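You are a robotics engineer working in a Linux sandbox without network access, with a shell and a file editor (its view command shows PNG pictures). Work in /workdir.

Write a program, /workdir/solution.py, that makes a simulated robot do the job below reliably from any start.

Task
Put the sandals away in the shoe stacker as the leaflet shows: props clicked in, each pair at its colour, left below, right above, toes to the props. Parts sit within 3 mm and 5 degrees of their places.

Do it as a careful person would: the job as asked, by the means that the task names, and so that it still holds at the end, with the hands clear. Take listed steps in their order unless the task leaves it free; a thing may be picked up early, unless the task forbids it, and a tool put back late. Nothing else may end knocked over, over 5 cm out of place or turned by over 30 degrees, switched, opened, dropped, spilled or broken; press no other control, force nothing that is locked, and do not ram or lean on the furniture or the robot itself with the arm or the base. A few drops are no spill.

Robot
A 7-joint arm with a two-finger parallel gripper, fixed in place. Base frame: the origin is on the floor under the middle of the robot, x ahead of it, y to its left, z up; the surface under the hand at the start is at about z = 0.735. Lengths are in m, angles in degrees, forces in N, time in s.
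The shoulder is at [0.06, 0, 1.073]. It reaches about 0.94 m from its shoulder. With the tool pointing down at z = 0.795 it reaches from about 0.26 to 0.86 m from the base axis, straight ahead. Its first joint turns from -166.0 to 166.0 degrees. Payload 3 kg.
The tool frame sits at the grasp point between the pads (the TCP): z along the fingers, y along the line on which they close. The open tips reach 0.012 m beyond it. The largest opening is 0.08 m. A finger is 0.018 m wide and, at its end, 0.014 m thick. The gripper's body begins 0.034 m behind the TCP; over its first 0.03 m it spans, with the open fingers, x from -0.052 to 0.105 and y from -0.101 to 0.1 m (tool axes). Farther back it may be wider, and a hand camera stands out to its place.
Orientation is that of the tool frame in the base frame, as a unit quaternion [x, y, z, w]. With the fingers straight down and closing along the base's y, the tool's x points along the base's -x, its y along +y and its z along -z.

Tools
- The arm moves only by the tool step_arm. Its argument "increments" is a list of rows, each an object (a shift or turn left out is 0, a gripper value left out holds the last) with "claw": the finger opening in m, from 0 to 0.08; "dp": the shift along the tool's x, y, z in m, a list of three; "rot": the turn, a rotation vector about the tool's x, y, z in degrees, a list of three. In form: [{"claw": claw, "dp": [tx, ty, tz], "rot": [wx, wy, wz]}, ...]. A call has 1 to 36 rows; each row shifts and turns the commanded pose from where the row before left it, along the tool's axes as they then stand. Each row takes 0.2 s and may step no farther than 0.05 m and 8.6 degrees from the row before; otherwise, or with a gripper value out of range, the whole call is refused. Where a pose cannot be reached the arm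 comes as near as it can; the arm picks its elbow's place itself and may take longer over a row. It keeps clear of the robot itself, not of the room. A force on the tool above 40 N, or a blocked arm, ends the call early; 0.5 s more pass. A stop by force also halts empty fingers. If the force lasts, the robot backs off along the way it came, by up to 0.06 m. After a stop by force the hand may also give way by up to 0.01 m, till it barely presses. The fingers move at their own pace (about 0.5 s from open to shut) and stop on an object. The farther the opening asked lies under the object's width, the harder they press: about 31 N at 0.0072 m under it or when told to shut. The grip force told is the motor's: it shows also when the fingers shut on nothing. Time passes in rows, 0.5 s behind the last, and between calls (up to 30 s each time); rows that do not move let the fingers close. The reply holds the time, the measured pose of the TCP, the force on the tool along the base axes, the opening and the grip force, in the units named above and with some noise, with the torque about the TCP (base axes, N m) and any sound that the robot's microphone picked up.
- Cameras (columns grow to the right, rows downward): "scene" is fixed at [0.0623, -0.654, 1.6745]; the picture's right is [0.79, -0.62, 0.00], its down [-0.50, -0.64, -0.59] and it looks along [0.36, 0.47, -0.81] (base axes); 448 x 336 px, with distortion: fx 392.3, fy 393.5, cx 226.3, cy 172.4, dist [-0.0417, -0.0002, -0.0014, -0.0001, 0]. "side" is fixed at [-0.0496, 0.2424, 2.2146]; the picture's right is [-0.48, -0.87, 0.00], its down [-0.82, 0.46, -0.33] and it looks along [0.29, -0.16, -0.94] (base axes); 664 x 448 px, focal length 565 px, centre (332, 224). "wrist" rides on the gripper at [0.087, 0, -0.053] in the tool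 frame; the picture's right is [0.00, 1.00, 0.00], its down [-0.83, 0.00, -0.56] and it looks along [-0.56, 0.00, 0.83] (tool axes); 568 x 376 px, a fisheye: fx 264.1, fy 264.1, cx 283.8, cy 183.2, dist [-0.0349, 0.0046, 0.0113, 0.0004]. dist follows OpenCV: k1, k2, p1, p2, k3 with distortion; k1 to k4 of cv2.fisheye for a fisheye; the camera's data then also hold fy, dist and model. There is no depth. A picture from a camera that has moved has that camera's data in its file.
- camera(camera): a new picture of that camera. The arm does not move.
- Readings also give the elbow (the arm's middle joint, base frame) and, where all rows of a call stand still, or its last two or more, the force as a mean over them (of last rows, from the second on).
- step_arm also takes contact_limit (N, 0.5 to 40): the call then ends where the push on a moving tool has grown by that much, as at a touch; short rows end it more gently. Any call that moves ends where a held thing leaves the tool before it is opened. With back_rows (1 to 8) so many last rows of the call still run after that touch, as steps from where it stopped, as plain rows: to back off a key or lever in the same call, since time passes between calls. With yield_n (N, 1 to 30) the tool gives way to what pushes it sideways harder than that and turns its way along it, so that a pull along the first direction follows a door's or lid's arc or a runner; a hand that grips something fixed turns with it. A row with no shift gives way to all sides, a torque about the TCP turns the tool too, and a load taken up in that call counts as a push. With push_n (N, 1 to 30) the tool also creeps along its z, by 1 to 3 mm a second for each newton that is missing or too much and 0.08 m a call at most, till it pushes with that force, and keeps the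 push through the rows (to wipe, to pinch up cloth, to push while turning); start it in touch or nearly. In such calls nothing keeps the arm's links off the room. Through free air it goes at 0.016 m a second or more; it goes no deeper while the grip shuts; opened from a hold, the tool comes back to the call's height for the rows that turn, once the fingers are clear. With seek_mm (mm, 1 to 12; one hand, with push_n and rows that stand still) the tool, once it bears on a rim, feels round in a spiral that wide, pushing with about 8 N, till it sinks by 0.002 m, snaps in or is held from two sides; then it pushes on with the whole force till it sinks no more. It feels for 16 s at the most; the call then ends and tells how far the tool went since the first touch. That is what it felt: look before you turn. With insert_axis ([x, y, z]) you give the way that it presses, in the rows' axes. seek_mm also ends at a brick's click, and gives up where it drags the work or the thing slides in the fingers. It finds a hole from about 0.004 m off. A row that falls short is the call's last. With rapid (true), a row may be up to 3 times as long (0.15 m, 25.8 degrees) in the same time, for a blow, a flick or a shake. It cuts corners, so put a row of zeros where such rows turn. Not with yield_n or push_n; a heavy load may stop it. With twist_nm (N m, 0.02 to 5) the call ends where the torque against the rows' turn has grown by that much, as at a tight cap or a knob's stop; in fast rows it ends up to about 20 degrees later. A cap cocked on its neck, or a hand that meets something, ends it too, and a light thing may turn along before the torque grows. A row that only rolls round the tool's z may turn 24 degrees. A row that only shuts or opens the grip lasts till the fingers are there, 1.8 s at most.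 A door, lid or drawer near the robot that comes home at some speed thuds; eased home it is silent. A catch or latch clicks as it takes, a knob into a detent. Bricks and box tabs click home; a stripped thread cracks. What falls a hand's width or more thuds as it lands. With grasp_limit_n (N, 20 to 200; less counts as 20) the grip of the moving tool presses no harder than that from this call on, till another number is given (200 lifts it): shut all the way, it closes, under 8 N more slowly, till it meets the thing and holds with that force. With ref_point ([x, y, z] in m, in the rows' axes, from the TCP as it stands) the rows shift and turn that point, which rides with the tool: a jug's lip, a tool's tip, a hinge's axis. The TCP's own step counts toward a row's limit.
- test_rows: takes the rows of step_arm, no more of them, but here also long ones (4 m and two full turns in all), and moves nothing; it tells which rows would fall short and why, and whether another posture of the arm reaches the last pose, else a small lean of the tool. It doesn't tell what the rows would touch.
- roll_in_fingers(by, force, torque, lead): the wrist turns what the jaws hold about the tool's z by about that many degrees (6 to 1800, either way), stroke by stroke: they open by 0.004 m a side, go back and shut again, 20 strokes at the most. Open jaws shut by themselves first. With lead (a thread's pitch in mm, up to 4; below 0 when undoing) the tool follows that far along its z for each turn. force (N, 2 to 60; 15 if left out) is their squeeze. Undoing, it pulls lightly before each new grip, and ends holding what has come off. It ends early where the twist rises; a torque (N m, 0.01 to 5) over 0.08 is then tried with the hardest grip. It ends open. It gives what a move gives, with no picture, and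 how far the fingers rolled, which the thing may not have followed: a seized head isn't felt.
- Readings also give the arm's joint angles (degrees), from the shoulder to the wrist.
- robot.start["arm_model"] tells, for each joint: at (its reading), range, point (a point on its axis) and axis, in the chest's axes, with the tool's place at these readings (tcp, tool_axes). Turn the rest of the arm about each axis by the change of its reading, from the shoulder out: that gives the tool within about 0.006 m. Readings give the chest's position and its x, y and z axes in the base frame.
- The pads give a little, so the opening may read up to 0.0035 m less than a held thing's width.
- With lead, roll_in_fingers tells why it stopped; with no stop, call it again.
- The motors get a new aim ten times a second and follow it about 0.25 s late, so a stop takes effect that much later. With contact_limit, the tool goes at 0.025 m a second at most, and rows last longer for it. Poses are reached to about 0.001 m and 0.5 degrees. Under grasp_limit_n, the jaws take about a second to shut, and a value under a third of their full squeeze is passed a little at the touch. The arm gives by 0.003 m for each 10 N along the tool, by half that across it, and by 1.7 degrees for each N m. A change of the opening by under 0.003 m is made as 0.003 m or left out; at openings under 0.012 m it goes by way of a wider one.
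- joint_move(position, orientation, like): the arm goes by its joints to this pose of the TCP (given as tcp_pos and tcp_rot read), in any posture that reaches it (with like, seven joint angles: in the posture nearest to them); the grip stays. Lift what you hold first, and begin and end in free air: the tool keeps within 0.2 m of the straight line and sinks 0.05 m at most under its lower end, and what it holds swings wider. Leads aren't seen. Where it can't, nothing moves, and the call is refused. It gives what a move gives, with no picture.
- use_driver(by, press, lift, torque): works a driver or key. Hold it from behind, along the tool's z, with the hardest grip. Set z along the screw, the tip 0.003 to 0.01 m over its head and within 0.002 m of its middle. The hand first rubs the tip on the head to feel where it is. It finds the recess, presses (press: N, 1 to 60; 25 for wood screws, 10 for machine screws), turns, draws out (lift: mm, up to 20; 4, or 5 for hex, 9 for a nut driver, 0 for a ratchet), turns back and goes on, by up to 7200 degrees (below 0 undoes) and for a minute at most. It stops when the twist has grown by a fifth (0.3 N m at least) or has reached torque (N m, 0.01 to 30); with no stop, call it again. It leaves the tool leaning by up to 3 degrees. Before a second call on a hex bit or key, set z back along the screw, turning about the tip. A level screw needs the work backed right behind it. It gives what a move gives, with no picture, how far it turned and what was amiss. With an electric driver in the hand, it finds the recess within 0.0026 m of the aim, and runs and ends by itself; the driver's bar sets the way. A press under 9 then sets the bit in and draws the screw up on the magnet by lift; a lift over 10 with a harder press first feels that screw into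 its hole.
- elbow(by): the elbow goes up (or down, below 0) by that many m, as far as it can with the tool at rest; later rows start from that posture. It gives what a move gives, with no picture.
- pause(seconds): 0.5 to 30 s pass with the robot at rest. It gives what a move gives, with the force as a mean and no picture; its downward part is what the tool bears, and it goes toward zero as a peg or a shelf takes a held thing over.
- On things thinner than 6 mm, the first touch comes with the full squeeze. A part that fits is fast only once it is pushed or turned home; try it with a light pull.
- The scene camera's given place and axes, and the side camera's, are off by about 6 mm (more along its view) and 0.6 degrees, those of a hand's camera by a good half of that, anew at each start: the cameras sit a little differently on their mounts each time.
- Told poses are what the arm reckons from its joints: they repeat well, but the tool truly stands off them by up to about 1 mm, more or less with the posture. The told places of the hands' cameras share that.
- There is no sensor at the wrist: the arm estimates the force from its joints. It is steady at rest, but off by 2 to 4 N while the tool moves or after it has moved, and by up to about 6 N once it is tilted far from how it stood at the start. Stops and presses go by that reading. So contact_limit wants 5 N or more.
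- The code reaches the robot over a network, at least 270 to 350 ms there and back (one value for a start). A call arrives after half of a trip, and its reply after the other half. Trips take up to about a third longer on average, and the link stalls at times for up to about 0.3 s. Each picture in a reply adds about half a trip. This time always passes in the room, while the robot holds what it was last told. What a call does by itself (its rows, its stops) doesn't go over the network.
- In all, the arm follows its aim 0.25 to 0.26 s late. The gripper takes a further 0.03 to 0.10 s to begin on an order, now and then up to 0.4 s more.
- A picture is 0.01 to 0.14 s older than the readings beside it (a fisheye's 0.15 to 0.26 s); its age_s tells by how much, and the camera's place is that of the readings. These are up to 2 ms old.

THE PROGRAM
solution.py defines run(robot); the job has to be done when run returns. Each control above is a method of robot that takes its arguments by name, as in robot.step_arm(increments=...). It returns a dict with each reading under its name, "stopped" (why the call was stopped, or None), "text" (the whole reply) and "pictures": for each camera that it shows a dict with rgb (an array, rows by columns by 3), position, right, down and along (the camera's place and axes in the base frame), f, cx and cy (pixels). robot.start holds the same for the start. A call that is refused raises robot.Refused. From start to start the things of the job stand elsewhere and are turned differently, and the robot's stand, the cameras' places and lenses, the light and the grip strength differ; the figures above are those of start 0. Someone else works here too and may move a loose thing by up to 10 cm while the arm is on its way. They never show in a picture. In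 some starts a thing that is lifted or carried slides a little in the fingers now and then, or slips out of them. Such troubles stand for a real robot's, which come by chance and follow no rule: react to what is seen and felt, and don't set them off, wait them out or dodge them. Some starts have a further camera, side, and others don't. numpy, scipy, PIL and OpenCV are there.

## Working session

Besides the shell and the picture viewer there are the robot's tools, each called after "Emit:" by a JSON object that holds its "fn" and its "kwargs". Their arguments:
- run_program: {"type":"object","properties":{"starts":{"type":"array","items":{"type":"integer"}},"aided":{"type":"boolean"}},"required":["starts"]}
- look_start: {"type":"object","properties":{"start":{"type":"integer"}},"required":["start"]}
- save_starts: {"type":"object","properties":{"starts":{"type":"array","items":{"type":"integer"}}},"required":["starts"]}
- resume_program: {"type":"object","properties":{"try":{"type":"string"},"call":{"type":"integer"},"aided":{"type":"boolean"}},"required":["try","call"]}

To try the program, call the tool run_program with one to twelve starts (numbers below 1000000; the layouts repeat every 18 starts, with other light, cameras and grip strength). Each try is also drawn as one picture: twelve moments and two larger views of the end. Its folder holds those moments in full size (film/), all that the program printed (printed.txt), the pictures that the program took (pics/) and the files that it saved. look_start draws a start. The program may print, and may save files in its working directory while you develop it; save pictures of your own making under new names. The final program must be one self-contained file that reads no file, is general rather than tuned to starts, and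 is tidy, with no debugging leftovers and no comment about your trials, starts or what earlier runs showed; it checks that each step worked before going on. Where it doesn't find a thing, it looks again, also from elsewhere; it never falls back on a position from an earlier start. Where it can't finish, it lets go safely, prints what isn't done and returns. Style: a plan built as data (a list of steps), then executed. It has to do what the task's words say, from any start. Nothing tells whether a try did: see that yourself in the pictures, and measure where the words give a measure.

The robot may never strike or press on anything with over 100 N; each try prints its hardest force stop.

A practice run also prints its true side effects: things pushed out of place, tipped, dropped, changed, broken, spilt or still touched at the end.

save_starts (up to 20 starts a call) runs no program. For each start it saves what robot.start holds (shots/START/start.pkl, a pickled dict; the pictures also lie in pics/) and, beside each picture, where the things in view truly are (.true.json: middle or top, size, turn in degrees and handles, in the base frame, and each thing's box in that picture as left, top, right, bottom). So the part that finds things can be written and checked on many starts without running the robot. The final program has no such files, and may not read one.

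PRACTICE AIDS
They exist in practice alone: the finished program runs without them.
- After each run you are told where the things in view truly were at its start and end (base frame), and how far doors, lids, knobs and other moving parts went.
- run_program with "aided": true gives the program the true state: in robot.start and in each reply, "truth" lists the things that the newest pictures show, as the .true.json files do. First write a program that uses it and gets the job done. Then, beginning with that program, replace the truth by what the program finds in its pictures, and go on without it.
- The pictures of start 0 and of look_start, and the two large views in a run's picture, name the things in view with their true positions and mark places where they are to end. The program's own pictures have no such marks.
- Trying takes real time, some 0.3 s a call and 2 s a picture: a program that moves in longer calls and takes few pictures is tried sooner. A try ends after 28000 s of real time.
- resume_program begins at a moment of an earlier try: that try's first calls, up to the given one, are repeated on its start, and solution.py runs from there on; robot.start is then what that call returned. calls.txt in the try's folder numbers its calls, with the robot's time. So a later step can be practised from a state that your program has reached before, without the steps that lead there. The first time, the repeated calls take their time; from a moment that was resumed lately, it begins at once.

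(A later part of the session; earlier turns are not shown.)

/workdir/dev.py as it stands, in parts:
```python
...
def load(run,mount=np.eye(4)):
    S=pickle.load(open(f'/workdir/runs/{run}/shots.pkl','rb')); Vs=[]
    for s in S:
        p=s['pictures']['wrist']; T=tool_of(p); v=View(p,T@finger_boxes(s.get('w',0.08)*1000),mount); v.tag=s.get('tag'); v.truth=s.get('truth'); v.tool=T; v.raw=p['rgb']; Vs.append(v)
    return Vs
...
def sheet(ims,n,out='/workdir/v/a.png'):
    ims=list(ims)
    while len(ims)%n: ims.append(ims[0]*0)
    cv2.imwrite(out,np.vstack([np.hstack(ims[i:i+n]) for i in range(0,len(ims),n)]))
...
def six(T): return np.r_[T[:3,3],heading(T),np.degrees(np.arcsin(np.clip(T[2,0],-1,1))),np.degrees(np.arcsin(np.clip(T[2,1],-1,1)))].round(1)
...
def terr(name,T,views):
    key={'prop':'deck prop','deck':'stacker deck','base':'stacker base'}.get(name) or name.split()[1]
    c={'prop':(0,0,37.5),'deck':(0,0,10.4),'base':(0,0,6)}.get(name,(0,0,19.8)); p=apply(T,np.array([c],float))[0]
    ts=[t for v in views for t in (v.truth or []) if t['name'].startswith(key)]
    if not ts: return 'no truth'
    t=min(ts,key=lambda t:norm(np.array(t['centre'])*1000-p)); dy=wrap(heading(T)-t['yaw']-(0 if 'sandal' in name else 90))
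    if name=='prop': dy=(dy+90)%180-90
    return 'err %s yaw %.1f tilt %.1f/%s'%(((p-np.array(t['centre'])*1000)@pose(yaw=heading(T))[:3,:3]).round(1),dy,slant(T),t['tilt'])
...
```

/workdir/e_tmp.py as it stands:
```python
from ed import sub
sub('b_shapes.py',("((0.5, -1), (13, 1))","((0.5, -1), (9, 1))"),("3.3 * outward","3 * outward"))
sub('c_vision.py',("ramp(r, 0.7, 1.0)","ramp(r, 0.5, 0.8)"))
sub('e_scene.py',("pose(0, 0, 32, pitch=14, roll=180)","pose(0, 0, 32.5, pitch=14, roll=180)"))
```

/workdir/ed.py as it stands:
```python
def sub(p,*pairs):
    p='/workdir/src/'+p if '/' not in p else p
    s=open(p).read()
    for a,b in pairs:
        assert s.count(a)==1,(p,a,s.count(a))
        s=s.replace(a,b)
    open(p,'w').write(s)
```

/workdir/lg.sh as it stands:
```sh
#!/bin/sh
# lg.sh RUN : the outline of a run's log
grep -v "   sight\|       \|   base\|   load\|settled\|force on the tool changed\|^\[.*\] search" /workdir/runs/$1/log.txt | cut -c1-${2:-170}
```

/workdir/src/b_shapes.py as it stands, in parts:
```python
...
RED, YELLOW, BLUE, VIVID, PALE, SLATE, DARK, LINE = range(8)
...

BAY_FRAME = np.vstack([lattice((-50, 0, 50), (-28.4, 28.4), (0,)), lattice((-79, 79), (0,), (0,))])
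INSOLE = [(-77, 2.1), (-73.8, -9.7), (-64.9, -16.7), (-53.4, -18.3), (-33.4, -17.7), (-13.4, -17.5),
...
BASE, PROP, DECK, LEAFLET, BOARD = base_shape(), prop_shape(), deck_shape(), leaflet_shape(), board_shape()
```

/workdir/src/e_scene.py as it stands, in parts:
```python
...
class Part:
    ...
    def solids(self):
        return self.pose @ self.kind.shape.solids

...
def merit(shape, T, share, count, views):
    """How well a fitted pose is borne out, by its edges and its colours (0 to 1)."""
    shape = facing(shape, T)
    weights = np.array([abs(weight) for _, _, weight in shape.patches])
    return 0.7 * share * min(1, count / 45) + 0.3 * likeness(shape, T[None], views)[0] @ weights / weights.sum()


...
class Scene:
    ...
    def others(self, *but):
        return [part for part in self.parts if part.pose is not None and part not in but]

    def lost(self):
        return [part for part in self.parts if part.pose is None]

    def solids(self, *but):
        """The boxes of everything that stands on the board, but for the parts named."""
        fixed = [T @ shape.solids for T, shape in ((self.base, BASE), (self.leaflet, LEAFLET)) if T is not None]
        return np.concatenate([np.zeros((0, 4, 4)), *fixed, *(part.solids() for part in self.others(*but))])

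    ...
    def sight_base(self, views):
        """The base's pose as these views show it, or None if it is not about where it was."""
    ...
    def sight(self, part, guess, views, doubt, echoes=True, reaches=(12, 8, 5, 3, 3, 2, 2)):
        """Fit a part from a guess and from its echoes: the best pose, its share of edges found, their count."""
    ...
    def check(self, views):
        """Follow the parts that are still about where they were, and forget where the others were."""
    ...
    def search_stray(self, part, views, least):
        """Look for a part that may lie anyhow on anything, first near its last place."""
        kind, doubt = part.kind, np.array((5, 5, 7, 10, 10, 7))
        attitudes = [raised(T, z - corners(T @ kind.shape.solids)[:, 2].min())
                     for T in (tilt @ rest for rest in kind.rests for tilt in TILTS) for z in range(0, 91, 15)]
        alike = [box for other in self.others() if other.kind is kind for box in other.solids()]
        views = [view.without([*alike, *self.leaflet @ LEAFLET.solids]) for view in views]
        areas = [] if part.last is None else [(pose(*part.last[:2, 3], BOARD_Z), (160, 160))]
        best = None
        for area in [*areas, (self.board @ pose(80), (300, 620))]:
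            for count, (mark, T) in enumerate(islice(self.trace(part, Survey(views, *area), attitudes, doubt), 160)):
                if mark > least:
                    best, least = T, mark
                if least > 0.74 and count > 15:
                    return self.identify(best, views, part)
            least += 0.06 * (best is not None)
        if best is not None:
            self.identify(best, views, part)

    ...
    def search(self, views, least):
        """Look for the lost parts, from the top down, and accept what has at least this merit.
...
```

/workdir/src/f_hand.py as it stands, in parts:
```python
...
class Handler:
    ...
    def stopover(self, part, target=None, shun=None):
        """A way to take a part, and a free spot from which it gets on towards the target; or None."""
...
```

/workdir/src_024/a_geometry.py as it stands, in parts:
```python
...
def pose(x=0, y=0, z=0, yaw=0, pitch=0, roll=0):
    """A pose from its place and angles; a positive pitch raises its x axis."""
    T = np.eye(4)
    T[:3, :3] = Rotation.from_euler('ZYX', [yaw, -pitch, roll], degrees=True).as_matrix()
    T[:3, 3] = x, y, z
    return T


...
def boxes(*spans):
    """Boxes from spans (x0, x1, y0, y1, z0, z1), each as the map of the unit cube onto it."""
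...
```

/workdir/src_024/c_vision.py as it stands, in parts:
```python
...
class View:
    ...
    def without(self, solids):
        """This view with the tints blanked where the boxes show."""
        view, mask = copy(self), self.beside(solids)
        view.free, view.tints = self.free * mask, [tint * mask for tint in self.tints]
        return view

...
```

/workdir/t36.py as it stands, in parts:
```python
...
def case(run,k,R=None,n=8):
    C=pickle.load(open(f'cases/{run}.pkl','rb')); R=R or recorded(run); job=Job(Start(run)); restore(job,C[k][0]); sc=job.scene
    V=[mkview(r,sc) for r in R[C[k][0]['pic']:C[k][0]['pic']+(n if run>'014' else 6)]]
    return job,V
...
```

```bash
cd /workdir && cat t36.py debug.py ev.py; ./lg.sh 026_start204 160 | tail -60
```

```text
"""t36.py RUN[:k,k]...: stray search and planning on recorded surveys"""
from dev import *
from t34 import Start
def restore(job,st,lost=True):
    sc=job.scene
    for k in ('base','board','leaflet','grey','mount','bays'): setattr(sc,k,st[k])
    for p,(T,i,c,last) in zip(sc.parts,st['parts']):
        p.pose,p.seated,p.clicked,p.last=T,None if i is None else PLAN[i],c,last if T is None else None
def case(run,k,R=None,n=8):
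    C=pickle.load(open(f'cases/{run}.pkl','rb')); R=R or recorded(run); job=Job(Start(run)); restore(job,C[k][0]); sc=job.scene
    V=[mkview(r,sc) for r in R[C[k][0]['pic']:C[k][0]['pic']+(n if run>'014' else 6)]]
    return job,V
if __name__=='__main__':
  for arg in sys.argv[1:]:
    run=arg.split(':')[0]; C=pickle.load(open(f'cases/{run}.pkl','rb')); R=recorded(run)
    for k in ([int(x) for x in arg.split(':')[1].split(',')] if ':' in arg else range(1,len(C))):
        job,V=case(run,k,R); sc=job.scene
        if len(V)<6: continue
        t=time.process_time(); sc.sight_base(V); sc.check(V); lost=sc.lost()
        if not lost: continue
        sc.search(V,0.55); t=time.process_time()-t
        for p in lost:
            if p.pose is None: print(run,k,p.kind.name,'MISSING','%.0fs'%t,flush=True); continue
            _,sh,n=sc.sight(p,p.pose,V,(1,1,1,1,1,1),False,(2,)); t1=time.process_time()
            top=job.blocker(p,p.pose); f=None if top else job.stopover(p); w=f and f[0]; extra=six(inv(sc.base)@f[1]).round().astype(int).tolist() if f else ''
            if not top and not f:
                try: extra='obstacle '+job.obstacle(p,p.pose,all_grips(p.kind)).kind.name
                except Trouble as e: extra=str(e)
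            print(run,k,p.kind.name[:9],six(inv(sc.base)@p.pose).round().astype(int).tolist(),'m %.2f'%merit(p.kind.shape,p.pose,sh,n,V),terr(p.kind.name,p.pose,V),'%.0fs'%t,'UNDER '+top.kind.name if top else '',
                  'way',w and ('%.1f'%w.strain,six(w.grip.pose).round().astype(int).tolist(),round(w.grip.opening)),extra,'%.0fs'%(time.process_time()-t1),flush=True)
        pickle.dump([(p.pose,p.seated and PLAN.index(p.seated) if False else [s is p.seated for s in PLAN].index(True) if p.seated else None,p.clicked,p.last) for p in sc.parts],open(f'cases/{run}_{k}.parts','wb'))


# ======== development only
import pickle as _pickle, time as _time, traceback as _tb, zlib as _zlib
np.set_printoptions(precision=1, suppress=True, linewidth=200)
_real_run = run
_LOG = []
_STATE = {'t': 0, 'n': 0, 'pic': 0, 'truth': None, 'job': None}
def log(*a):
    _LOG.append('[%3d p%d %5.1f] ' % (_STATE['n'], _STATE['pic'], _STATE['t']) + ' '.join(str(x) for x in a))
class Recorder:
    def __init__(s, robot):
        s._r = robot; s.start = robot.start; s.Refused = robot.Refused; s.tape = [('start', {}, s._pack(robot.start))]
    def _pack(s, r):
        r = dict(r); r['pictures'] = {k: dict(p, rgb=cv2.imencode('.png', p['rgb'])[1].tobytes()) for k, p in r.get('pictures', {}).items() if k == 'wrist'}; return r
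    def __getattr__(s, name):
        def call(**kw):
            try: r = getattr(s._r, name)(**kw)
            except s.Refused as e:
                s.tape.append((name, kw, 'REFUSED ' + str(e))); log('REFUSED', name, e); raise
            s.tape.append((name, kw, s._pack(r)))
            _STATE['n'] += 1
            _STATE['t'] = r.get('time', _STATE['t'])
            if name == 'camera': _STATE['pic'] += 1
            if r.get('truth') and name == 'camera': _STATE['truth'] = r['truth']
            if name == 'test_rows':
                if 'fall short' in r['text']: log('   test:', r['text'][r['text'].find('(row'):][:90].replace('\n', ' '))
            elif name != 'camera':
                extra = [l[:110] for l in r['text'].split('\n') if not l.startswith(('time', 'tcp_', 'ft_force', 'moment', 'grip_w', 'grasp_f', 'joint', 'elbow', 'chest', 'stops so', 'mean force'))]
                if extra: log('   >>', name, extra, 'F', r.get('ft_force'))
            return r
        return call
def _truth(name, T):
    tr = _STATE['truth']
    if not tr: return ''
    key = {'prop': 'deck prop', 'deck': 'stacker deck', 'base': 'stacker base'}.get(name) or name.split()[1]
    c = {'prop': (0, 0, 37.5), 'deck': (0, 0, 10.4), 'base': (0, 0, 6)}.get(name, (0, 0, 19.8))
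    p = apply(T, np.array([c], float))[0]
    ts = [t for t in tr if t['name'].startswith(key)]
    if not ts: return 'truth: not in view'
    t = min(ts, key=lambda t: norm(np.array(t['centre']) * 1000 - p))
    yaw = t['yaw'] + (0 if 'sandal' in name else 90); dy = wrap(heading(T) - yaw)
    if name == 'prop': dy = (dy + 90) % 180 - 90
    return 'err %s yaw %.1f tilt %.1f/%s' % ((p - np.array(t['centre']) * 1000) @ pose(yaw=heading(T))[:3, :3], dy, slant(T), t['tilt'])
def _six(T): return np.r_[T[:3, 3], heading(T), np.degrees(np.arcsin(T[2, 0])), np.degrees(np.arcsin(T[2, 1]))]
def _hook(cls, name, after=None, before=None):
    f = getattr(cls, name)
    def g(self, *a, **k):
        if before: before(self, *a, **k)
        t = _time.process_time(); r = f(self, *a, **k); _STATE['dt'] = _time.process_time() - t
        if after: after(self, r, *a, **k)
        return r
    setattr(cls, name, g)
def _parts(sc):
    for p in sc.parts:
        log('     ', p.kind.name, 'MISSING' if p.pose is None else (_six(inv(sc.base) @ p.pose), 'seated' if p.seated else '', _truth(p.kind.name, p.pose)))
def _sight(sc, r, part, guess, views, *a, **k):
    if len(views) == 1 or tuple(a[0]) == (3, 3, 1, 1.5, 1.5, 3):
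        log('   sight', part.kind.name, 'share %.2f n %d merit %.2f' % (r[1], r[2], merit(part.kind.shape, *r, views)), 'moved', offset(guess, r[0]), _truth(part.kind.name, r[0]) if len(views) == 1 else '')
_hook(Scene, 'sight', _sight)
_hook(Scene, 'sight_base', lambda sc, r, *a: log('   base', None if r is None else (_six(inv(_STATE['b0']) @ r), _truth('base', r)), 'share %.2f n %d' % _STATE['fit'][1:]), lambda sc, *a: _STATE.update(b0=sc.base))
_hook(Scene, 'find_base', lambda sc, r, *a: log('find_base', r, None if sc.base is None else (_six(sc.base), _truth('base', sc.base)), '%.1fs' % _STATE['dt']))
_hook(Scene, 'calibrate', lambda sc, r, *a: log('calibrate', r, offset(np.eye(4), sc.mount).round(2).tolist(), _six(sc.base), _truth('base', sc.base)))
_hook(Scene, 'read_colours', lambda sc, r, *a: log('colours', r, sc.grey, sc.bays))
_hook(Scene, 'find_board_and_leaflet', lambda sc, r, *a: log('board', r, _six(inv(sc.base) @ sc.board), None if sc.leaflet is None else _six(inv(sc.base) @ sc.leaflet)))
_hook(Scene, 'search', lambda sc, r, v, least: log('search', len(sc.others()), '%.1fs' % _STATE['dt']))
_hook(Handler, 'survey', lambda h, r: _parts(h.scene), lambda h: log('SURVEY'))
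_hook(Handler, 'regroup', None, lambda h, g: log('REGROUP', h.arm.joints))
_hook(Handler, 'stopover', lambda h, r, p, *a: log('stopover', p.kind.name, None if r is None else (_six(r[0].grip.pose), _six(inv(h.scene.base) @ r[1])), '%.1fs' % _STATE['dt']))
_hook(Handler, 'approach', None, lambda h, p, w: log(' approach', p.kind.name, _six(inv(h.scene.base) @ p.pose), 'grip', _six(w.grip.pose), 'lean %.0f' % slant(w.at @ w.grip.pose), w.grip.opening, 'strain %.1f' % w.strain))
_hook(Handler, 'pick', lambda h, r, p, g: log(' picked', offset(p.pose @ g.pose, h.arm.hand), 'w %.1f f %.1f' % (h.arm.opening, h.arm.squeeze), h.arm.joints.round()))
_hook(Handler, 'sight_load', lambda h, r, v: log('   load', r, offset(h.grip.pose, inv(h.load)), 'fits', _STATE['fits'] - _STATE['f0'], 'first %.2f n %d' % _STATE['hist'][_STATE['f0']], 'best %.2f' % max(x[0] for x in _STATE['hist'][_STATE['f0']:]), _truth(h.held.kind.name, h.held.pose)), lambda h, v: _STATE.update(f0=_STATE['fits']))
_hook(Handler, 'line_up', lambda h, r, *a: log(' lined up', offset(r, h.arm.hand), h.arm.joints.round()))
_hook(Job, 'obstacle', lambda j, r, p, *a: log('obstacle to', p.kind.name, ':', r.kind.name, bool(r.seated), '%.1fs' % _STATE['dt']))
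_hook(Handler, 'set_down', lambda h, r, s: log(' set down'), lambda h, s: log(' setting down', h.held.kind.name, 'arc' if h.grip.arc else ''))
_hook(Handler, 'lower', lambda h, r, g: log(' lowered', r, offset(g, h.arm.hand)))
_hook(Handler, 'click_in', lambda h, r, g: log(' click', r, h.held.clicked, offset(g, h.arm.hand)))
_hook(Handler, 'let_go', None, lambda h: log('TROUBLE', _tb.format_exc().strip().split('\n')[-1], _six(h.arm.hand), 'w %.1f' % h.arm.opening))
_hook(Arm, 'settle', lambda a, r, g: log('   settled in', _STATE['n'] - _STATE['n0'], offset(g, a.hand).round(2).tolist()), lambda a, g: _STATE.update(n0=_STATE['n']))
_hook(Job, 'attempt', None, lambda j, s: log('STEP', s.part, s.bay))
_hook(Job, 'inspect', lambda j, r, p, s, h: log(' INSPECT', s.part, s.bay, bool(p.seated), min((offset(j.scene.base @ j.place(s) @ t, p.pose) for t in p.kind.twins), key=norm)))
_hook(Job, 'work', None, lambda j: _STATE.update(job=j))
_CASES = []
def _state(job):
    sc = job.scene
    return dict(base=sc.base, board=sc.board, leaflet=sc.leaflet, grey=sc.grey, mount=sc.mount, bays=sc.bays, n=_STATE['n'], pic=_STATE['pic'],
        parts=[(p.pose, None if not p.seated else [s is p.seated for s in PLAN].index(True), p.clicked, p.last) for p in sc.parts])
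_hook(Handler, 'survey', lambda h, r: _CASES[-1].append(_state(h)), lambda h: _CASES.append([_state(h)]))
_fit = fit
def fit(*a, **k):
    _STATE['fit'] = r = _fit(*a, **k); _STATE['fits'] += 1; _STATE['hist'].append(r[1:]); return r
_STATE.update(fits=0, hist=[]); MOST_MISHAPS = 7
def run(robot):
    rec = Recorder(robot); t0 = _time.process_time()
    try: _real_run(rec)
    except Exception:
        log(_tb.format_exc()); print(_tb.format_exc()[-600:])
    finally:
        log('END cpu %.0f' % (_time.process_time() - t0))
        if type(robot).__name__ != 'Tape':
            open('log.txt', 'w').write('\n'.join(_LOG) + '\n'); _pickle.dump(rec.tape, open('tape.pkl', 'wb')); _pickle.dump(_CASES, open('cases.pkl', 'wb'))
        print('calls', _STATE['n'], 'pics', _STATE['pic'], 'time', _STATE['t'])
_hook(Handler, 'draw_in', lambda h, r, g: log(' drawn in', _six(inv(h.scene.base) @ h.arm.hand @ h.load), 'left to turn %.0f' % wrap(heading(g) - heading(h.arm.hand)), h.arm.joints.round()))
"""ev.py FILE: rows 'start  x y z yaw (x13: redL deck redR yelL deck yelR bluL deck bluR prop prop prop base)' in mm"""
import sys,numpy as np
W=[(0,100,777,0),(.9,100,811,90),(-21.5,100,825,0),(0,0,777,0),(.9,0,811,90),(-21.5,0,825,0),(0,-100,777,0),(.9,-100,811,90),(-21.5,-100,825,0),(100.7,100,795,90),(100.7,0,795,90),(100.7,-100,795,90)]
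allE=[]
for row in open(sys.argv[1]):
    v=np.array(row.replace(';',' ').split(),float); s=int(v[0]); P=v[1:].reshape(13,4); b=P[12]
    ys=P[9:12,:2].mean(0)-b[:2]; h=np.radians(b[3]+90); d=P[9,:2]-P[11,:2]; h2=np.arctan2(-d[0],d[1])
    if abs(np.degrees(h2-h))<0.75: h=(h+h2)/2
    R=np.array([[np.cos(h),-np.sin(h)],[np.sin(h),np.cos(h)]]); E=[]
    for p,w in zip(P,W):
        e=(p[:2]-b[:2])@R-w[:2]; a=(p[3]+w[3]-np.degrees(h)+90)%180-90 if w[0]>90 else (p[3]+w[3]-np.degrees(h)+180)%360-180
        E.append([*e,p[2]-w[2],a])
    E=np.array(E); allE.append(E); n=np.linalg.norm(E[:,:3],axis=1); k=n.argmax()
    print(s,'worst %.1f mm (part %d %s), %.1f deg'%(n.max(),k,E[k,:3].round(1),abs(E[:,3]).max()))
A=np.array(allE)
for name,ix in (('lower',[0,3,6]),('deck',[1,4,7]),('upper',[2,5,8]),('prop',[9,10,11])): X=A[:,ix].reshape(-1,4); print(name,X.mean(0).round(2),X.std(0).round(2))
[ 36 p10  76.4]  picked [-1.1 -0.  -0.1  0.1  0.4  0. ] w 69.6 f 33.5 [  5.   6. -19. 166. -60.  11. -44.]
[ 38 p10  80.3]  drawn in [-136.9 -136.    -2.7    0.3    0.6   -0.1] left to turn -0 [  5.   8. -11. 157.   0.  27.  -7.]
[ 39 p10  80.3] DROP prop row 3 of 17 [-136.9 -136.    67.2    0.3    0.6   -0.1]
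[ 40 p10  82.6] TROUBLE <run_path>.Trouble: it slipped out of the fingers [406.  -43.3 877.7   0.2 -12.    0.1] w 79.5
[ 44 p10  89.0] SURVEY
[ 77 p21 140.5] STEP prop yellow
[ 77 p21 140.5]  approach prop [-138.4 -134.9  -14.5 -179.5   -0.1   -0.3] grip [ 0.  0. 58. -0.  0.  0.] lean 0 80 strain 0.5
[ 85 p22 168.2]  picked [ 0.2  0.1 -0.9  0.2 -0.2 -0. ] w 69.6 f 33.2 [ 11.   8. -14. 164.  16.   8. -20.]
[ 85 p22 168.2]  drawn in [-138.5 -135.   -14.4    0.9    0.2    0.2] left to turn -1 [ 11.   8. -14. 164.  16.   8. -20.]
[ 87 p22 173.2]    >> step_arm ['stopped in row 18: the held thing left the tool; the commanded pose is now the measured one'] F [-2.2, 1.4, 0.4]
[ 88 p22 175.1] TROUBLE <run_path>.Trouble: it slipped out of the fingers [645.8  94.1 867.5   0.2  -0.1   0.1] w 0.0
[ 92 p22 181.6] SURVEY
[149 p41 304.8] TILTED deck prop 122 [144.2  28.4   4.1] -63.0 [0.735, 0.789]
[149 p41 304.8] STEP prop yellow
[149 p41 304.8]  approach prop [-179.  -210.5  -15.   -90.2    0.1   -0.1] grip [  0.   0.  52.  -0. -12.   0.] lean 12 80 strain 0.4
[157 p42 351.6]  picked [-0.9 -0.8  0.6  0.1  0.1  0.2] w 69.6 f 33.6 [  3.   8. -20. 162.  45.  20.  28.]
[158 p42 351.6] DROP prop row 8 of 14 [-154.2 -209.2   -3.   -34.6   -0.    -0.2]
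[159 p42 354.8] TROUBLE <run_path>.Trouble: it slipped out of the fingers [ 392.7 -117.4  807.1  -27.5  -12.3   -0.3] w 79.5
[163 p42 361.7] SURVEY
[229 p64 501.8] TILTED deck prop 122 [144.2  28.4   4.1] -63.0 [0.735, 0.789]
[229 p64 501.8] STEP prop yellow
[229 p64 501.8]  approach prop [-157.9 -209.4  -14.9  138.9   -0.    -0.4] grip [ 0.  0. 52. -0.  0.  0.] lean 0 80 strain 0.4
[237 p65 547.3]  picked [-0.3  0.3 -0.6  0.3 -0.  -0.4] w 69.6 f 33.8 [  5.  10. -18. 163.  25.   8.   4.]
[239 p65 549.9]  drawn in [-127.3 -210.    -2.9   -0.1    0.3   -0.3] left to turn 0 [  1.   9. -16. 160.  13.  12. -27.]
[244 p67 556.6]  lined up [-0.3 -0.3 19.  -0.  -0.   0.3] [ 18.  29.  -9. 118.   8.  33.   4.]
[246 p67 563.0]    >> step_arm ['heard: snap'] F [-11.7, 0.2, 25.5]
[246 p67 563.0]  click True True [ 0.4  0.1 -0.8  0.1 -0.3  0.4]
[250 p68 568.4]  INSPECT prop yellow True [ 0.  0.  0.  0.  0. -0.]
[250 p68 568.4] STEP prop red
[250 p68 568.4]  approach prop [-178.4  211.4  -14.1  -90.5   -0.     0.2] grip [ 0.  0. 58. -0.  0.  0.] lean 0 80 strain 0.2
[258 p69 583.2]  picked [-1.3 -0.1 -0.3  0.3 -0.1  0.2] w 69.3 f 33.7 [ 34.  15.   9. 149.  -9.  16. -39.]
[260 p69 587.2]  drawn in [-137.1  211.1   -2.3   -0.1   -0.1   -0.1] left to turn 0 [ 49.  16.  -7. 144.   6.  20.  36.]
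[261 p69 587.2] DROP prop row 5 of 15 [-84.2 186.4  51.2  -0.   -0.1  -0.1]
[262 p69 589.8] TROUBLE <run_path>.Trouble: it slipped out of the fingers [485.5 267.2 866.7  -0.1  -0.1   0.1] w 80.0
[266 p69 596.4] SURVEY
[275 p72 610.4] REGROUP [ 31.9 -27.7 -62.2 161.6 -40.3  39.6 -64.1]
[276 p72 614.6]    >> step_arm ['heard: thud'] F [-2.2, 2.5, -1.0]
[343 p94 758.8] TILTED deck prop 119 [148.1  33.4   2.1] -75.0 [0.735, 0.785]
[343 p94 758.8] TILTED deck prop 99 [ -75.8 -209.6   10.1] 69.0 [0.752, 0.783]
[343 p94 758.8] STEP prop red
[343 p94 758.8] stopover prop (array([ -2. ,   0. ,  57.4, 180. , -78.8,   0. ]), array([-169.1, -174.9,  -14.5,   60. ,   -0. ,    0. ])) 5.8s
[343 p94 758.8]  approach prop [-112.1 -196.    16.5  159.1   80.1    3.4] grip [ -2.    0.   57.4 180.  -78.8   0. ] lean 21 80 strain 7.5
[351 p95 804.9]  picked [ 0.5  0.4 -0.4  0.2  0.3  0.1] w 69.6 f 34.0 [ -34.   28.   17.  132.  -15.   42. -163.]
[351 p95 804.9]  setting down prop 
[363 p97 834.7]  set down
[363 p97 834.7] STEP prop red
[363 p97 834.7]  approach prop [-169.7 -174.8  -14.2   60.3    0.5    0.2] grip [  0.   0.  58.  -0. -12.   0.] lean 12 80 strain 0.6
[372 p98 854.7]  picked [-0.2  0.5  1.2  0.  -0.2  0.1] w 69.6 f 33.9 [-19.   5.   3. 163. -41.  19. -37.]
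[374 p98 857.9]  drawn in [-140.5 -174.5   -3.1    0.2   -0.7    0.1] left to turn -0 [-18.   7.   5. 156.  -7.  30.  -7.]
[379 p100 866.0]  lined up [-4.3 -0.3 18.3 -0.1  0.1  0.2] [  2.  37.  17. 102.  -8.  55.  22.]
[381 p100 872.5]    >> step_arm ['heard: snap'] F [-5.6, -0.9, 26.6]
[381 p100 872.5]  click True True [ 0.3  0.2  0.1 -0.  -0.2 -0.4]
[385 p101 877.5]  INSPECT prop red True [ 0. -0.  0.  0.  0.  0.]
[385 p101 877.5] STEP prop blue
[385 p101 877.5] TROUBLE <run_path>.Stuck: no prop is to be seen [637.2 191.1 886.2  -0.3 -12.2   0.3] w 75.7
[386 p101 879.6] SURVEY
[443 p120 1004.2] TILTED deck prop 119 [148.   33.3   2.1] -75.0 [0.735, 0.785]
[443 p120 1004.2] STEP prop blue
[443 p120 1004.2] TROUBLE <run_path>.Stuck: no prop is to be seen [484.9 493.2 997.6  69.8 -21.9   0.1] w 75.7
[444 p120 1035.8] END cpu 2025
```

```bash
cd /workdir && export OMP_NUM_THREADS=1 && cat t13.py dev.py | head -80; python3 t13.py 026_start204 22 23 24 25 26 27 28 29 30 31 32 33 34 35 36 37 38 39 40
```

```text
from dev import *
run=sys.argv[1]; R=recorded(run); ims=[]
for k in sys.argv[2:]:
    ims.append(R[int(k)-1][0]['rgb'][::-1,::-1,::-1].copy()); cv2.putText(ims[-1],k,(5,20),0,0.7,(0,255,0),2)
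sheet(ims,3 if len(ims)>4 else 2)
import pickle,time,sys,glob,os
src=''.join(open(f).read() for f in sorted(glob.glob('/workdir/src/*.py')))
exec(compile(src,'sol','exec'),globals())
np.set_printoptions(precision=2,suppress=True,linewidth=200)
FLIP=np.diag([-1.,1,-1,1])
def finger_boxes(w):
    h=w/2
    return boxes(*[b for s in (-1,1) for b in ((-10,10,s*(h-2),s*(h+15),-13,13),(-12,12,s*(h+4),s*(h+36),-36,-8))])
def tool_of(pic):
    C=np.eye(4); C[:3,:3]=Rotation.from_matrix(np.array([pic['right'],pic['down'],pic['along']]).T).as_matrix(); C[:3,3]=np.array(pic['position'])*1000
    M=np.eye(4); M[:3,:3]=Rotation.from_matrix(np.array([[0,1,0],[-0.829,0,-0.559],[-0.559,0,0.829]]).T).as_matrix(); M[:3,3]=87,0,-53
    return C@inv(M)
def load(run,mount=np.eye(4)):
    S=pickle.load(open(f'/workdir/runs/{run}/shots.pkl','rb')); Vs=[]
    for s in S:
        p=s['pictures']['wrist']; T=tool_of(p); v=View(p,T@finger_boxes(s.get('w',0.08)*1000),mount); v.tag=s.get('tag'); v.truth=s.get('truth'); v.tool=T; v.raw=p['rgb']; Vs.append(v)
    return Vs
def truth_pose(t):
    yaw=t['yaw']+(90 if 'sandal' not in t['name'] else 0)
    z=757.5 if t['name']=='stacker base' else t['foot_top_z'][0]*1000
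    return pose(t['centre'][0]*1000,t['centre'][1]*1000,z,yaw)
def draw(v,items,zoom=2,crop=None,others=()):
    im=cv2.resize(v.raw[...,::-1],None,fx=zoom,fy=zoom,interpolation=cv2.INTER_CUBIC); im=(im*(0.75+0.25*cv2.resize(v.field/255.,None,fx=zoom,fy=zoom)[...,None])).astype(np.uint8); allp=[]
    sol=np.array([b for sh,T in items for b in T@sh.solids]+list(others))
    for sh,T in items:
        P=apply(T,sh.edges[:,:3]); uv=v.project(P[v.sees_edges(placed(sh.edges,T),sol)]); allp.append(uv)
        for a in (uv+0.5)*zoom-0.5: cv2.circle(im,tuple(np.round(a).astype(int)),1 if zoom>1 else 0,(0,255,0),-1)
    if crop is not None:
        c=allp[0].mean(0) if len(allp[0]) else np.array([284,188]); o=np.clip((c-crop).astype(int),0,[568-2*crop[0],376-2*crop[1]])*zoom
        im=im[o[1]:o[1]+2*crop[1]*zoom,o[0]:o[0]+2*crop[0]*zoom]
    return im[::-1,::-1].copy()
def sheet(ims,n,out='/workdir/v/a.png'):
    ims=list(ims)
    while len(ims)%n: ims.append(ims[0]*0)
    cv2.imwrite(out,np.vstack([np.hstack(ims[i:i+n]) for i in range(0,len(ims),n)]))
def calibrate_dev(Vs,B,use=None):
    marks=lattice((-100,0,100),(-130,0,130),(0,)); obs=[]
    for v in (Vs if use is None else [Vs[i] for i in use]):
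        T,share,n=fit(BASE,B,[v],(8,8,5,1,1,2),reaches=(12,8,5,3,3,2,2))
        if share>0.6 and n>250: obs.append((v,v.project(apply(T,marks)),v.sees(apply(T,marks))))
    def res(x):
        P=apply(B@pose(*x[6:]),marks); M=nudge(x[:6])
        return np.concatenate([(v.project(P,v.told@M)-q)[ok].ravel() for v,q,ok in obs]+[x[:3]/4,x[3:6]/0.4,[(B[2,3]+x[8]-757.5)/0.3]])
    r=least_squares(res,np.zeros(10),loss='soft_l1',f_scale=0.5); x=r.x
    for v in Vs: v.camera=v.told@nudge(x[:6])
    return B@pose(*x[6:]),x,len(obs),np.median(abs(r.fun))
def six(T): return np.r_[T[:3,3],heading(T),np.degrees(np.arcsin(np.clip(T[2,0],-1,1))),np.degrees(np.arcsin(np.clip(T[2,1],-1,1)))].round(1)
def recorded(run):
    """the wrist pictures of a recorded run with the hand's pose, the opening and the truth"""
    out=[]; last=None
    for n,kw,r in pickle.load(open(f'/workdir/runs/{run}/tape.pkl','rb')):
        if isinstance(r,str): continue
        if 'tcp_pos' in r: last=r
        if n=='camera':
            p=r['pictures']['wrist']; p=dict(p,rgb=cv2.imdecode(np.frombuffer(p['rgb'],np.uint8),1))
            T=np.eye(4); T[:3]=np.c_[Rotation.from_quat(last['tcp_rot']).as_matrix(),np.array(last['tcp_pos'])*1000]
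            out.append((p,T@TO_TOOL,last['grip_width']*1000,r.get('truth')))
    return out
def mkview(rec,sc):
    p,H,w,tr=rec; v=View(p,H,fingers(w),sc.mount); v.raw=p['rgb']; v.hand=H; v.truth=tr
    v.classify(0.6*np.median(v.picture,axis=(0,1)) if sc.grey is None else sc.grey); return v
def first_survey(R,n0=1):
    sc=Scene(); v=mkview(R[n0-1],sc); ov=OVERVIEWS[n0-1]
    assert sc.find_base([v],ov@pose(pitch=20)@pose(z=BAY_Z-1060),(330,520))
    V=[mkview(r,sc) for r in R[n0:n0+8]]
    assert sc.calibrate(V) and sc.read_colours(V); sc.sight_base(V); assert sc.find_board_and_leaflet(V)
    return sc,V
def terr(name,T,views):
    key={'prop':'deck prop','deck':'stacker deck','base':'stacker base'}.get(name) or name.split()[1]
    c={'prop':(0,0,37.5),'deck':(0,0,10.4),'base':(0,0,6)}.get(name,(0,0,19.8)); p=apply(T,np.array([c],float))[0]
    ts=[t for v in views for t in (v.truth or []) if t['name'].startswith(key)]
    if not ts: return 'no truth'
    t=min(ts,key=lambda t:norm(np.array(t['centre'])*1000-p)); dy=wrap(heading(T)-t['yaw']-(0 if 'sandal' in name else 90))
    if name=='prop': dy=(dy+90)%180-90
    return 'err %s yaw %.1f tilt %.1f/%s'%(((p-np.array(t['centre'])*1000)@pose(yaw=heading(T))[:3,:3]).round(1),dy,slant(T),t['tilt'])
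```

View /workdir/v/a.png

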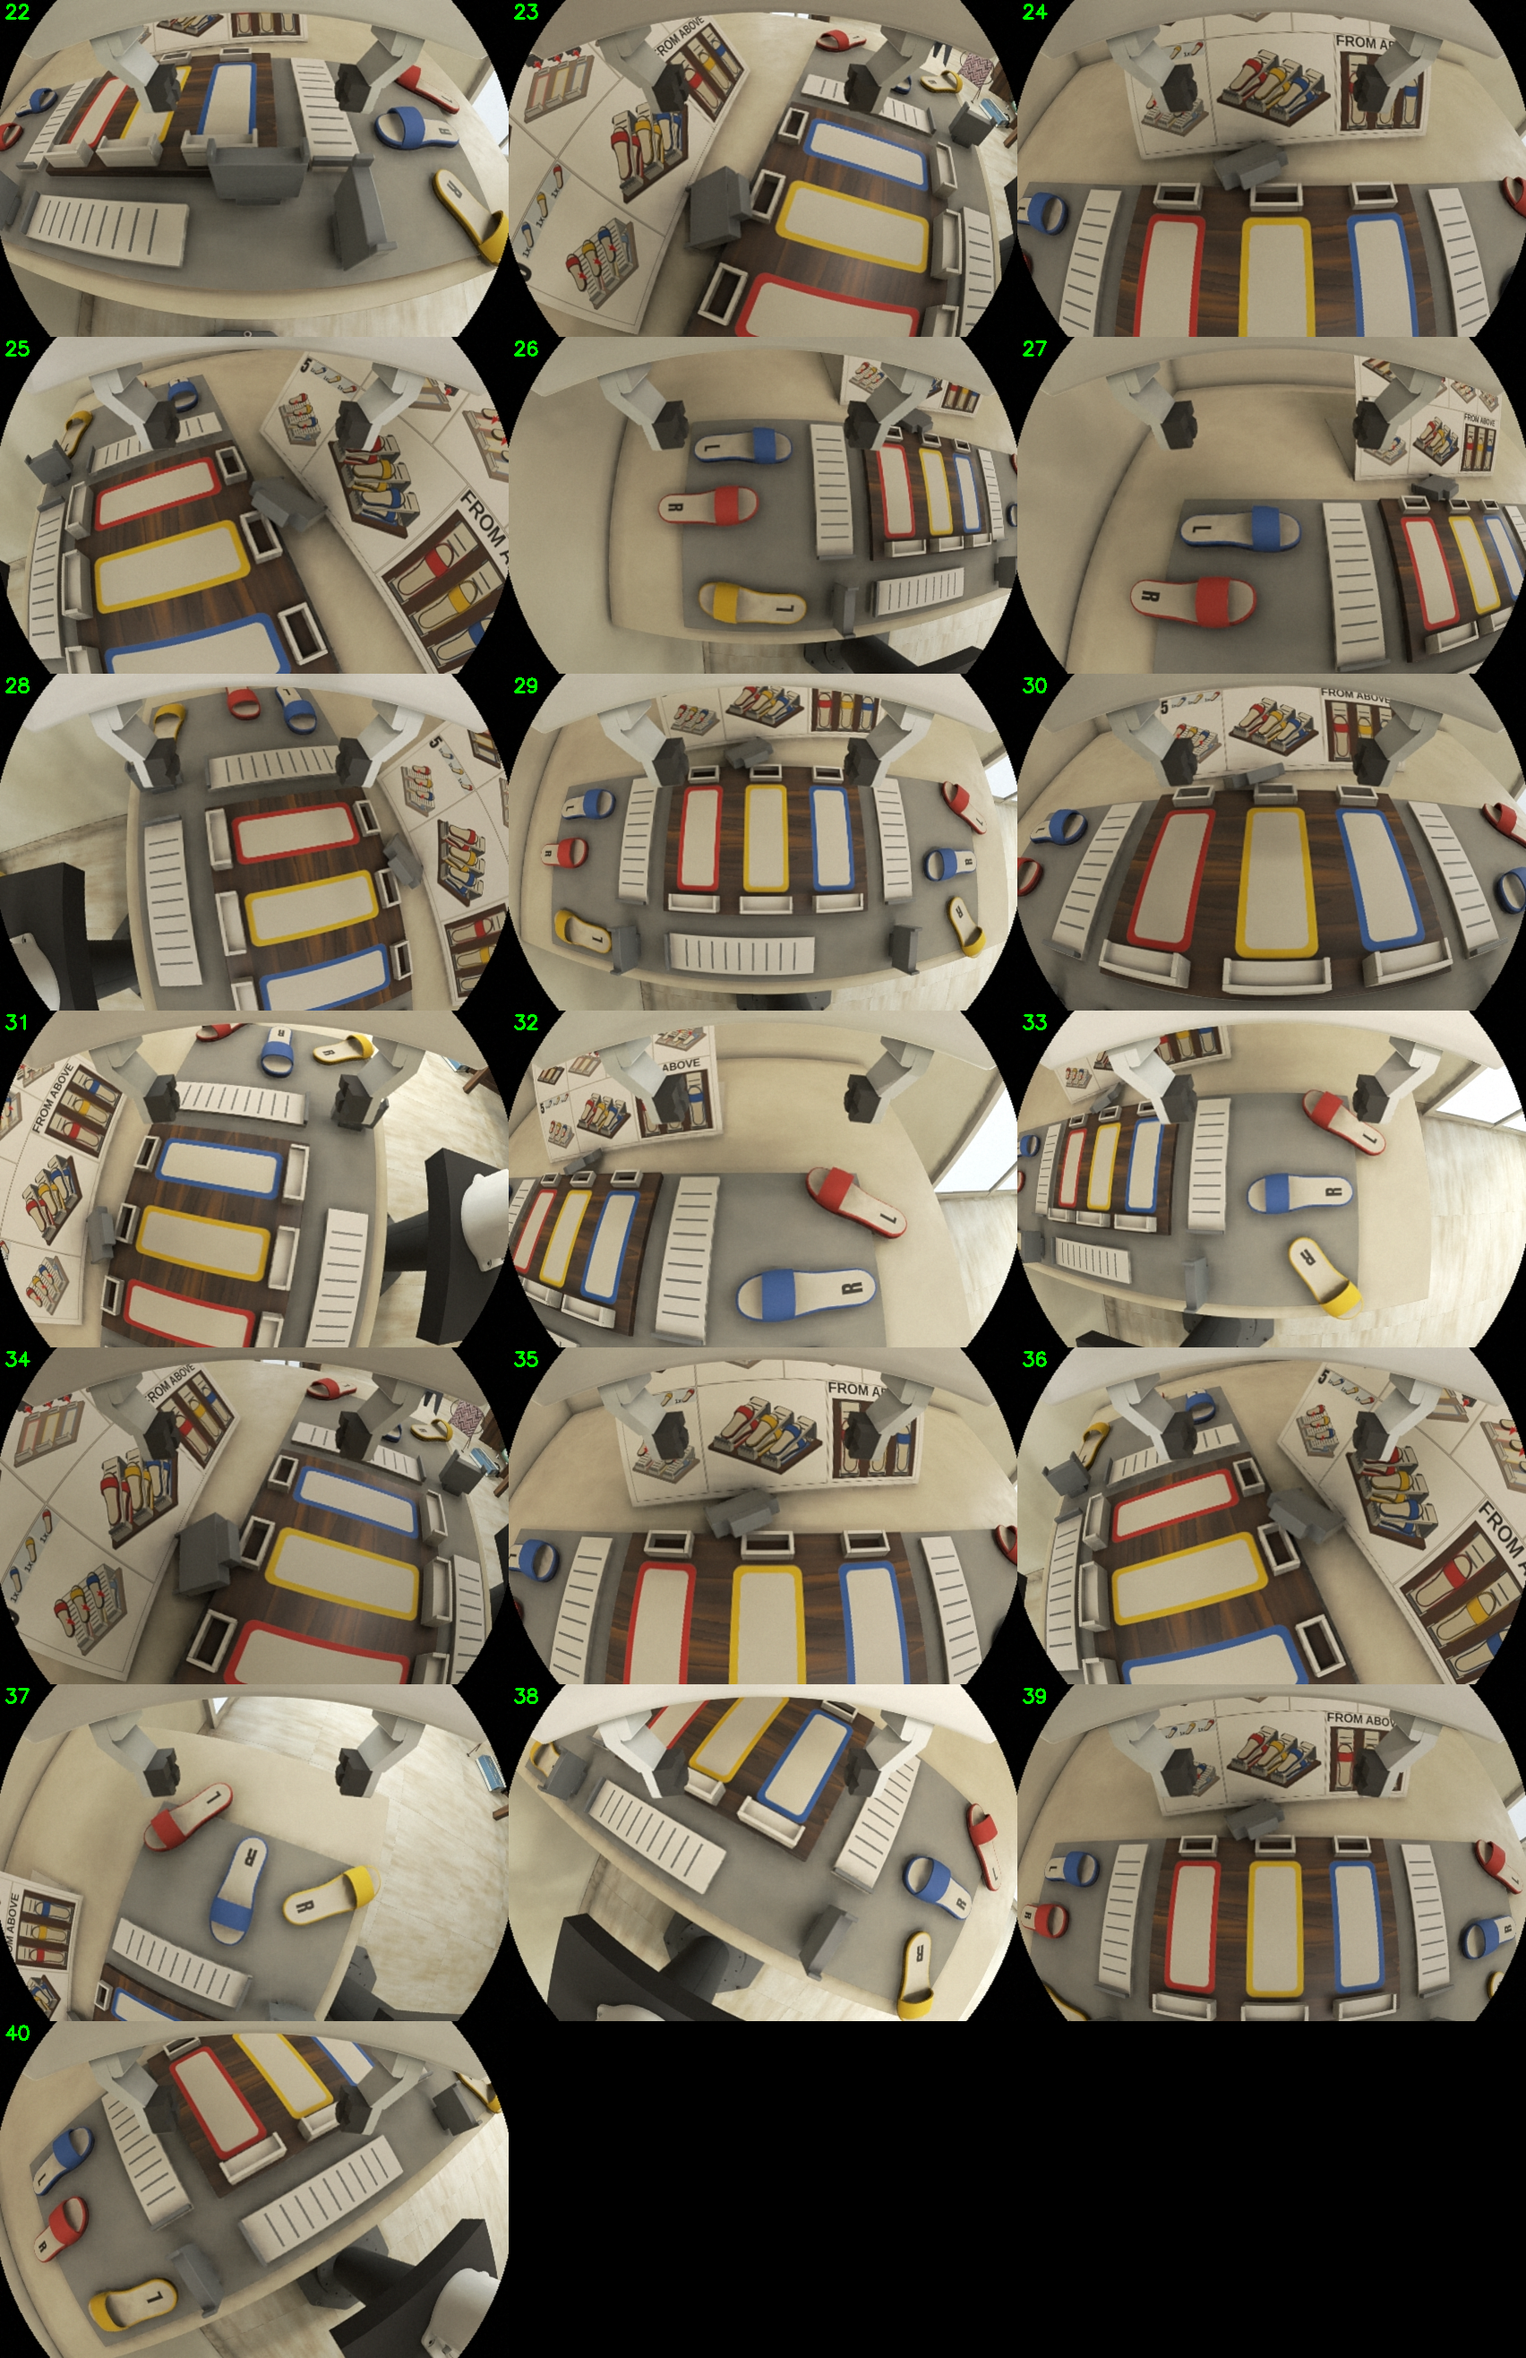

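```bash
cd /workdir && export OMP_NUM_THREADS=1 && cat > t50.py <<'E'
from t36 import *
run='026_start204'
C=pickle.load(open(f'cases/{run}.pkl','rb')); print([(c[0]['pic']) for c in C])
k=[c[0]['pic'] for c in C].index(22)
job,V=case(run,k,n=11); sc=job.scene
sc.sight_base(V); sc.check(V); part=sc.lost()[0]; print(len(sc.lost()), six(inv(sc.base)@part.last), 'leaflet',six(inv(sc.base)@sc.leaflet))
alike=[box for other in sc.others() if other.kind is part.kind for box in other.solids()]
W=[v.without([*alike,*sc.leaflet@LEAFLET.solids]) for v in V]
ims=[]
for v,w in zip(V[:3],W[:3]):
    ims+= [v.raw[::-1,::-1,::-1].copy(), np.dstack([v.tints[SLATE]]*3)[::-1,::-1].copy(), np.dstack([w.tints[SLATE],w.tints[SLATE],w.tints[SLATE]//2+w.free//3])[::-1,::-1].copy()]
sheet(ims,3)
pickle.dump((k,),open('/tmp/k.pkl','wb'))
E
python3 t50.py
```

```text
[0, 10, 22, 42, 69, 101]
1 [100.5   1.3  52.5   0.2  -0.3  -0. ] leaflet [187.1 -29.  -21.9   6.7   0.    0. ]
```

View /workdir/v/a.png

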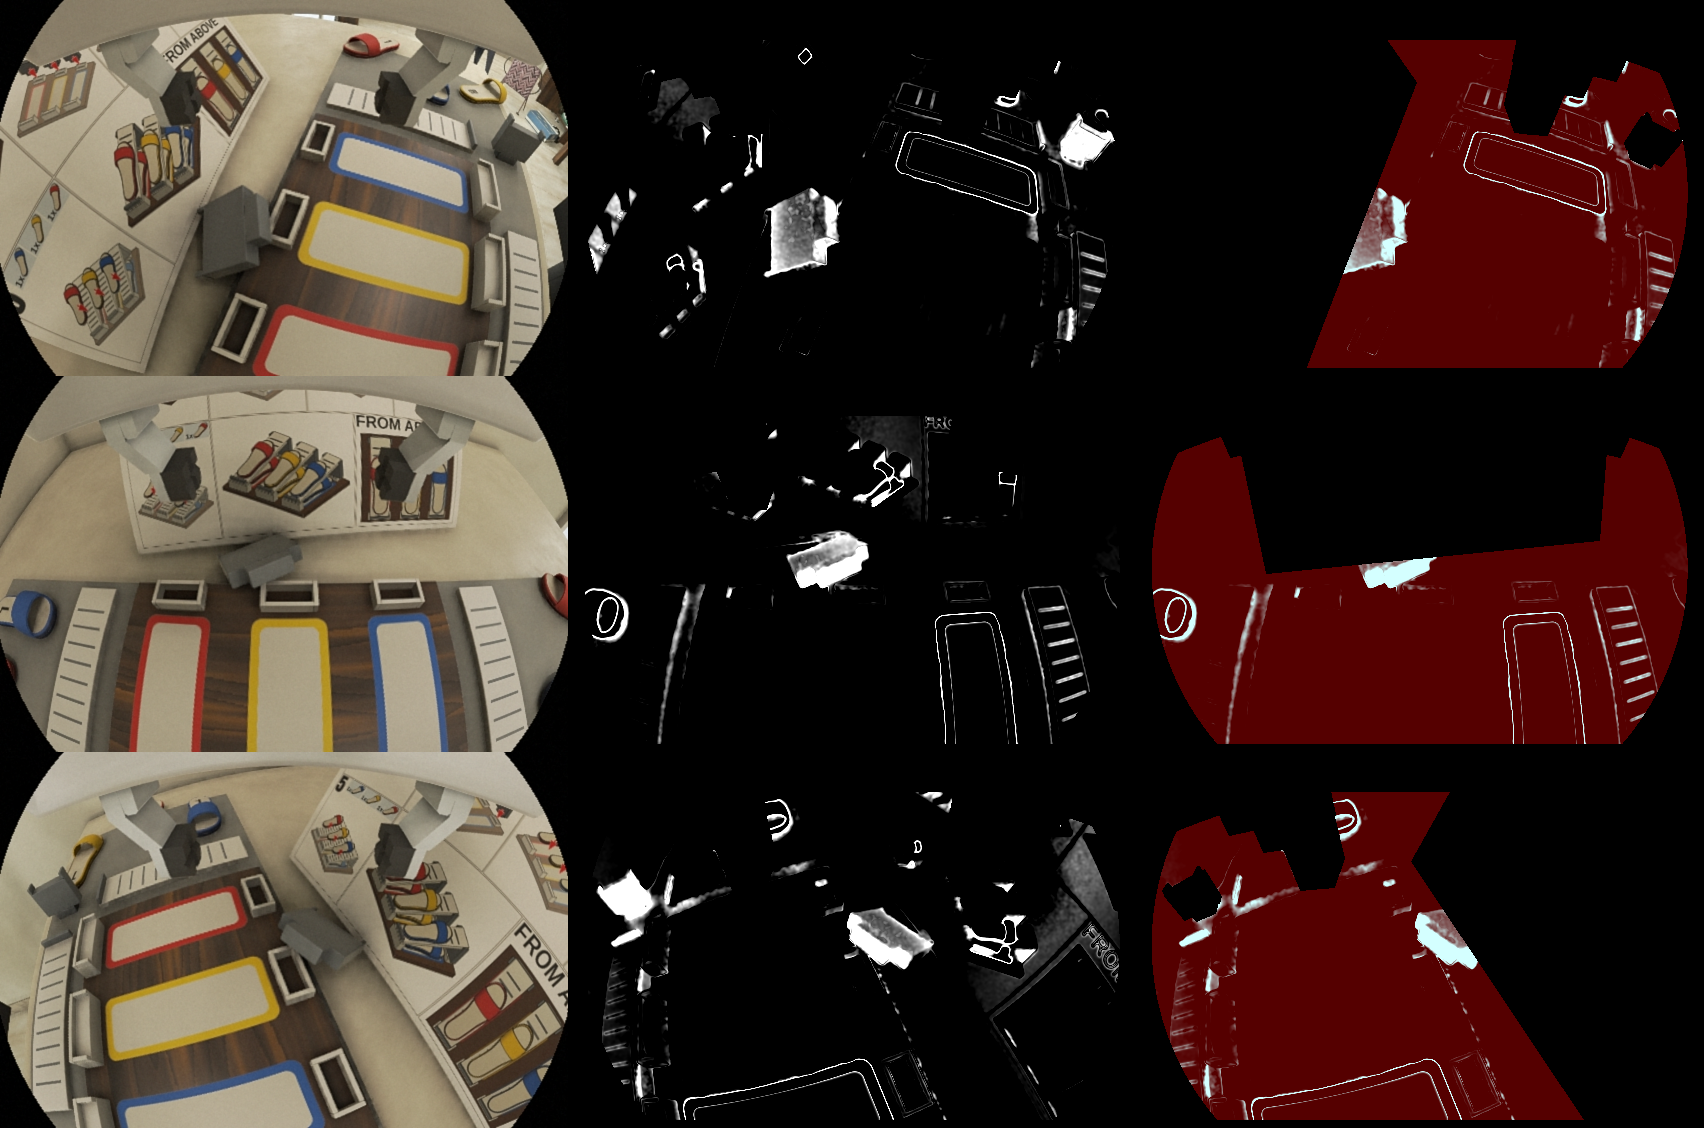

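```bash
cd /workdir && export OMP_NUM_THREADS=1 && cp -r src src_026 && python3 - <<'E'
from ed import sub
sub('e_scene.py',("views = [view.without([*alike, *self.leaflet @ LEAFLET.solids]) for view in views]","views = [view.without([*alike, *self.leaflet @ LEAFLET_PRINT]) for view in views]"))
sub('b_shapes.py',("BAY_FRAME = np.vstack","LEAFLET_PRINT = pose(pitch=60) @ boxes((55, 306, -210, 210, -2, 0))\nBAY_FRAME = np.vstack"))
E
cat > t51.py <<'E'
from t36 import *
run='026_start204'
for k in (2,3,4,5):
    job,V=case(run,k,n=11); sc=job.scene
    sc.sight_base(V); sc.check(V); lost=sc.lost(); t=time.process_time(); sc.search(V,0.7)
    for p in lost:
        if p.pose is None: print(k,'MISSING','%.0fs'%(time.process_time()-t),flush=True); continue
        _,sh,n=sc.sight(p,p.pose,V,(1,1,1,1,1,1),False,(2,))
        print(k,six(inv(sc.base)@p.pose),'m %.2f'%merit(p.kind.shape,p.pose,sh,n,V),terr('prop',p.pose,V),'%.0fs'%(time.process_time()-t),flush=True)
        t=time.process_time(); f=job.stopover(p); print('   ',f and (f[0].strain,six(f[0].grip.pose),f[0].grip.opening,six(inv(sc.base)@f[0].at@f[0].grip.pose),six(inv(sc.base)@f[1])),'%.0fs'%(time.process_time()-t),flush=True)
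    pickle.dump([(p.pose,None,p.clicked,p.last) for p in sc.parts],open(f'cases/{run}_{k}.parts','wb'))
E
time python3 t51.py
```

```text
2 [ 114.9   14.    24.6 -152.7   57.     0.1] m 0.80 err [ 1.1 -0.7  0.1] yaw 0.3 tilt 123.0/122 14s
    None 2s
3 [ 114.8   14.    24.6 -153.    56.9   -0. ] m 0.78 err [ 1.3 -0.5  0. ] yaw 0.0 tilt 123.1/122 86s
    None 1s
3 [-157.8 -209.3  -15.2  138.9    0.    -0.5] m 0.71 err [1.6 0.  0.2] yaw -0.1 tilt 0.5/0 2s
    (np.float64(0.4758464964096761), array([  0.,   0.,  52.,  -0., -12.,   0.]), 80, array([-158.1, -209.7,   36.8,  -41.1,  -12. ,    0.5]), array([-149.1, -199.8,  -14.5,    0. ,   -0. ,   -0. ])) 4s
4 MISSING 277s
4 MISSING 277s
5 MISSING 109s
real	8m43.819s
user	8m43.150s
sys	0m0.352s
```

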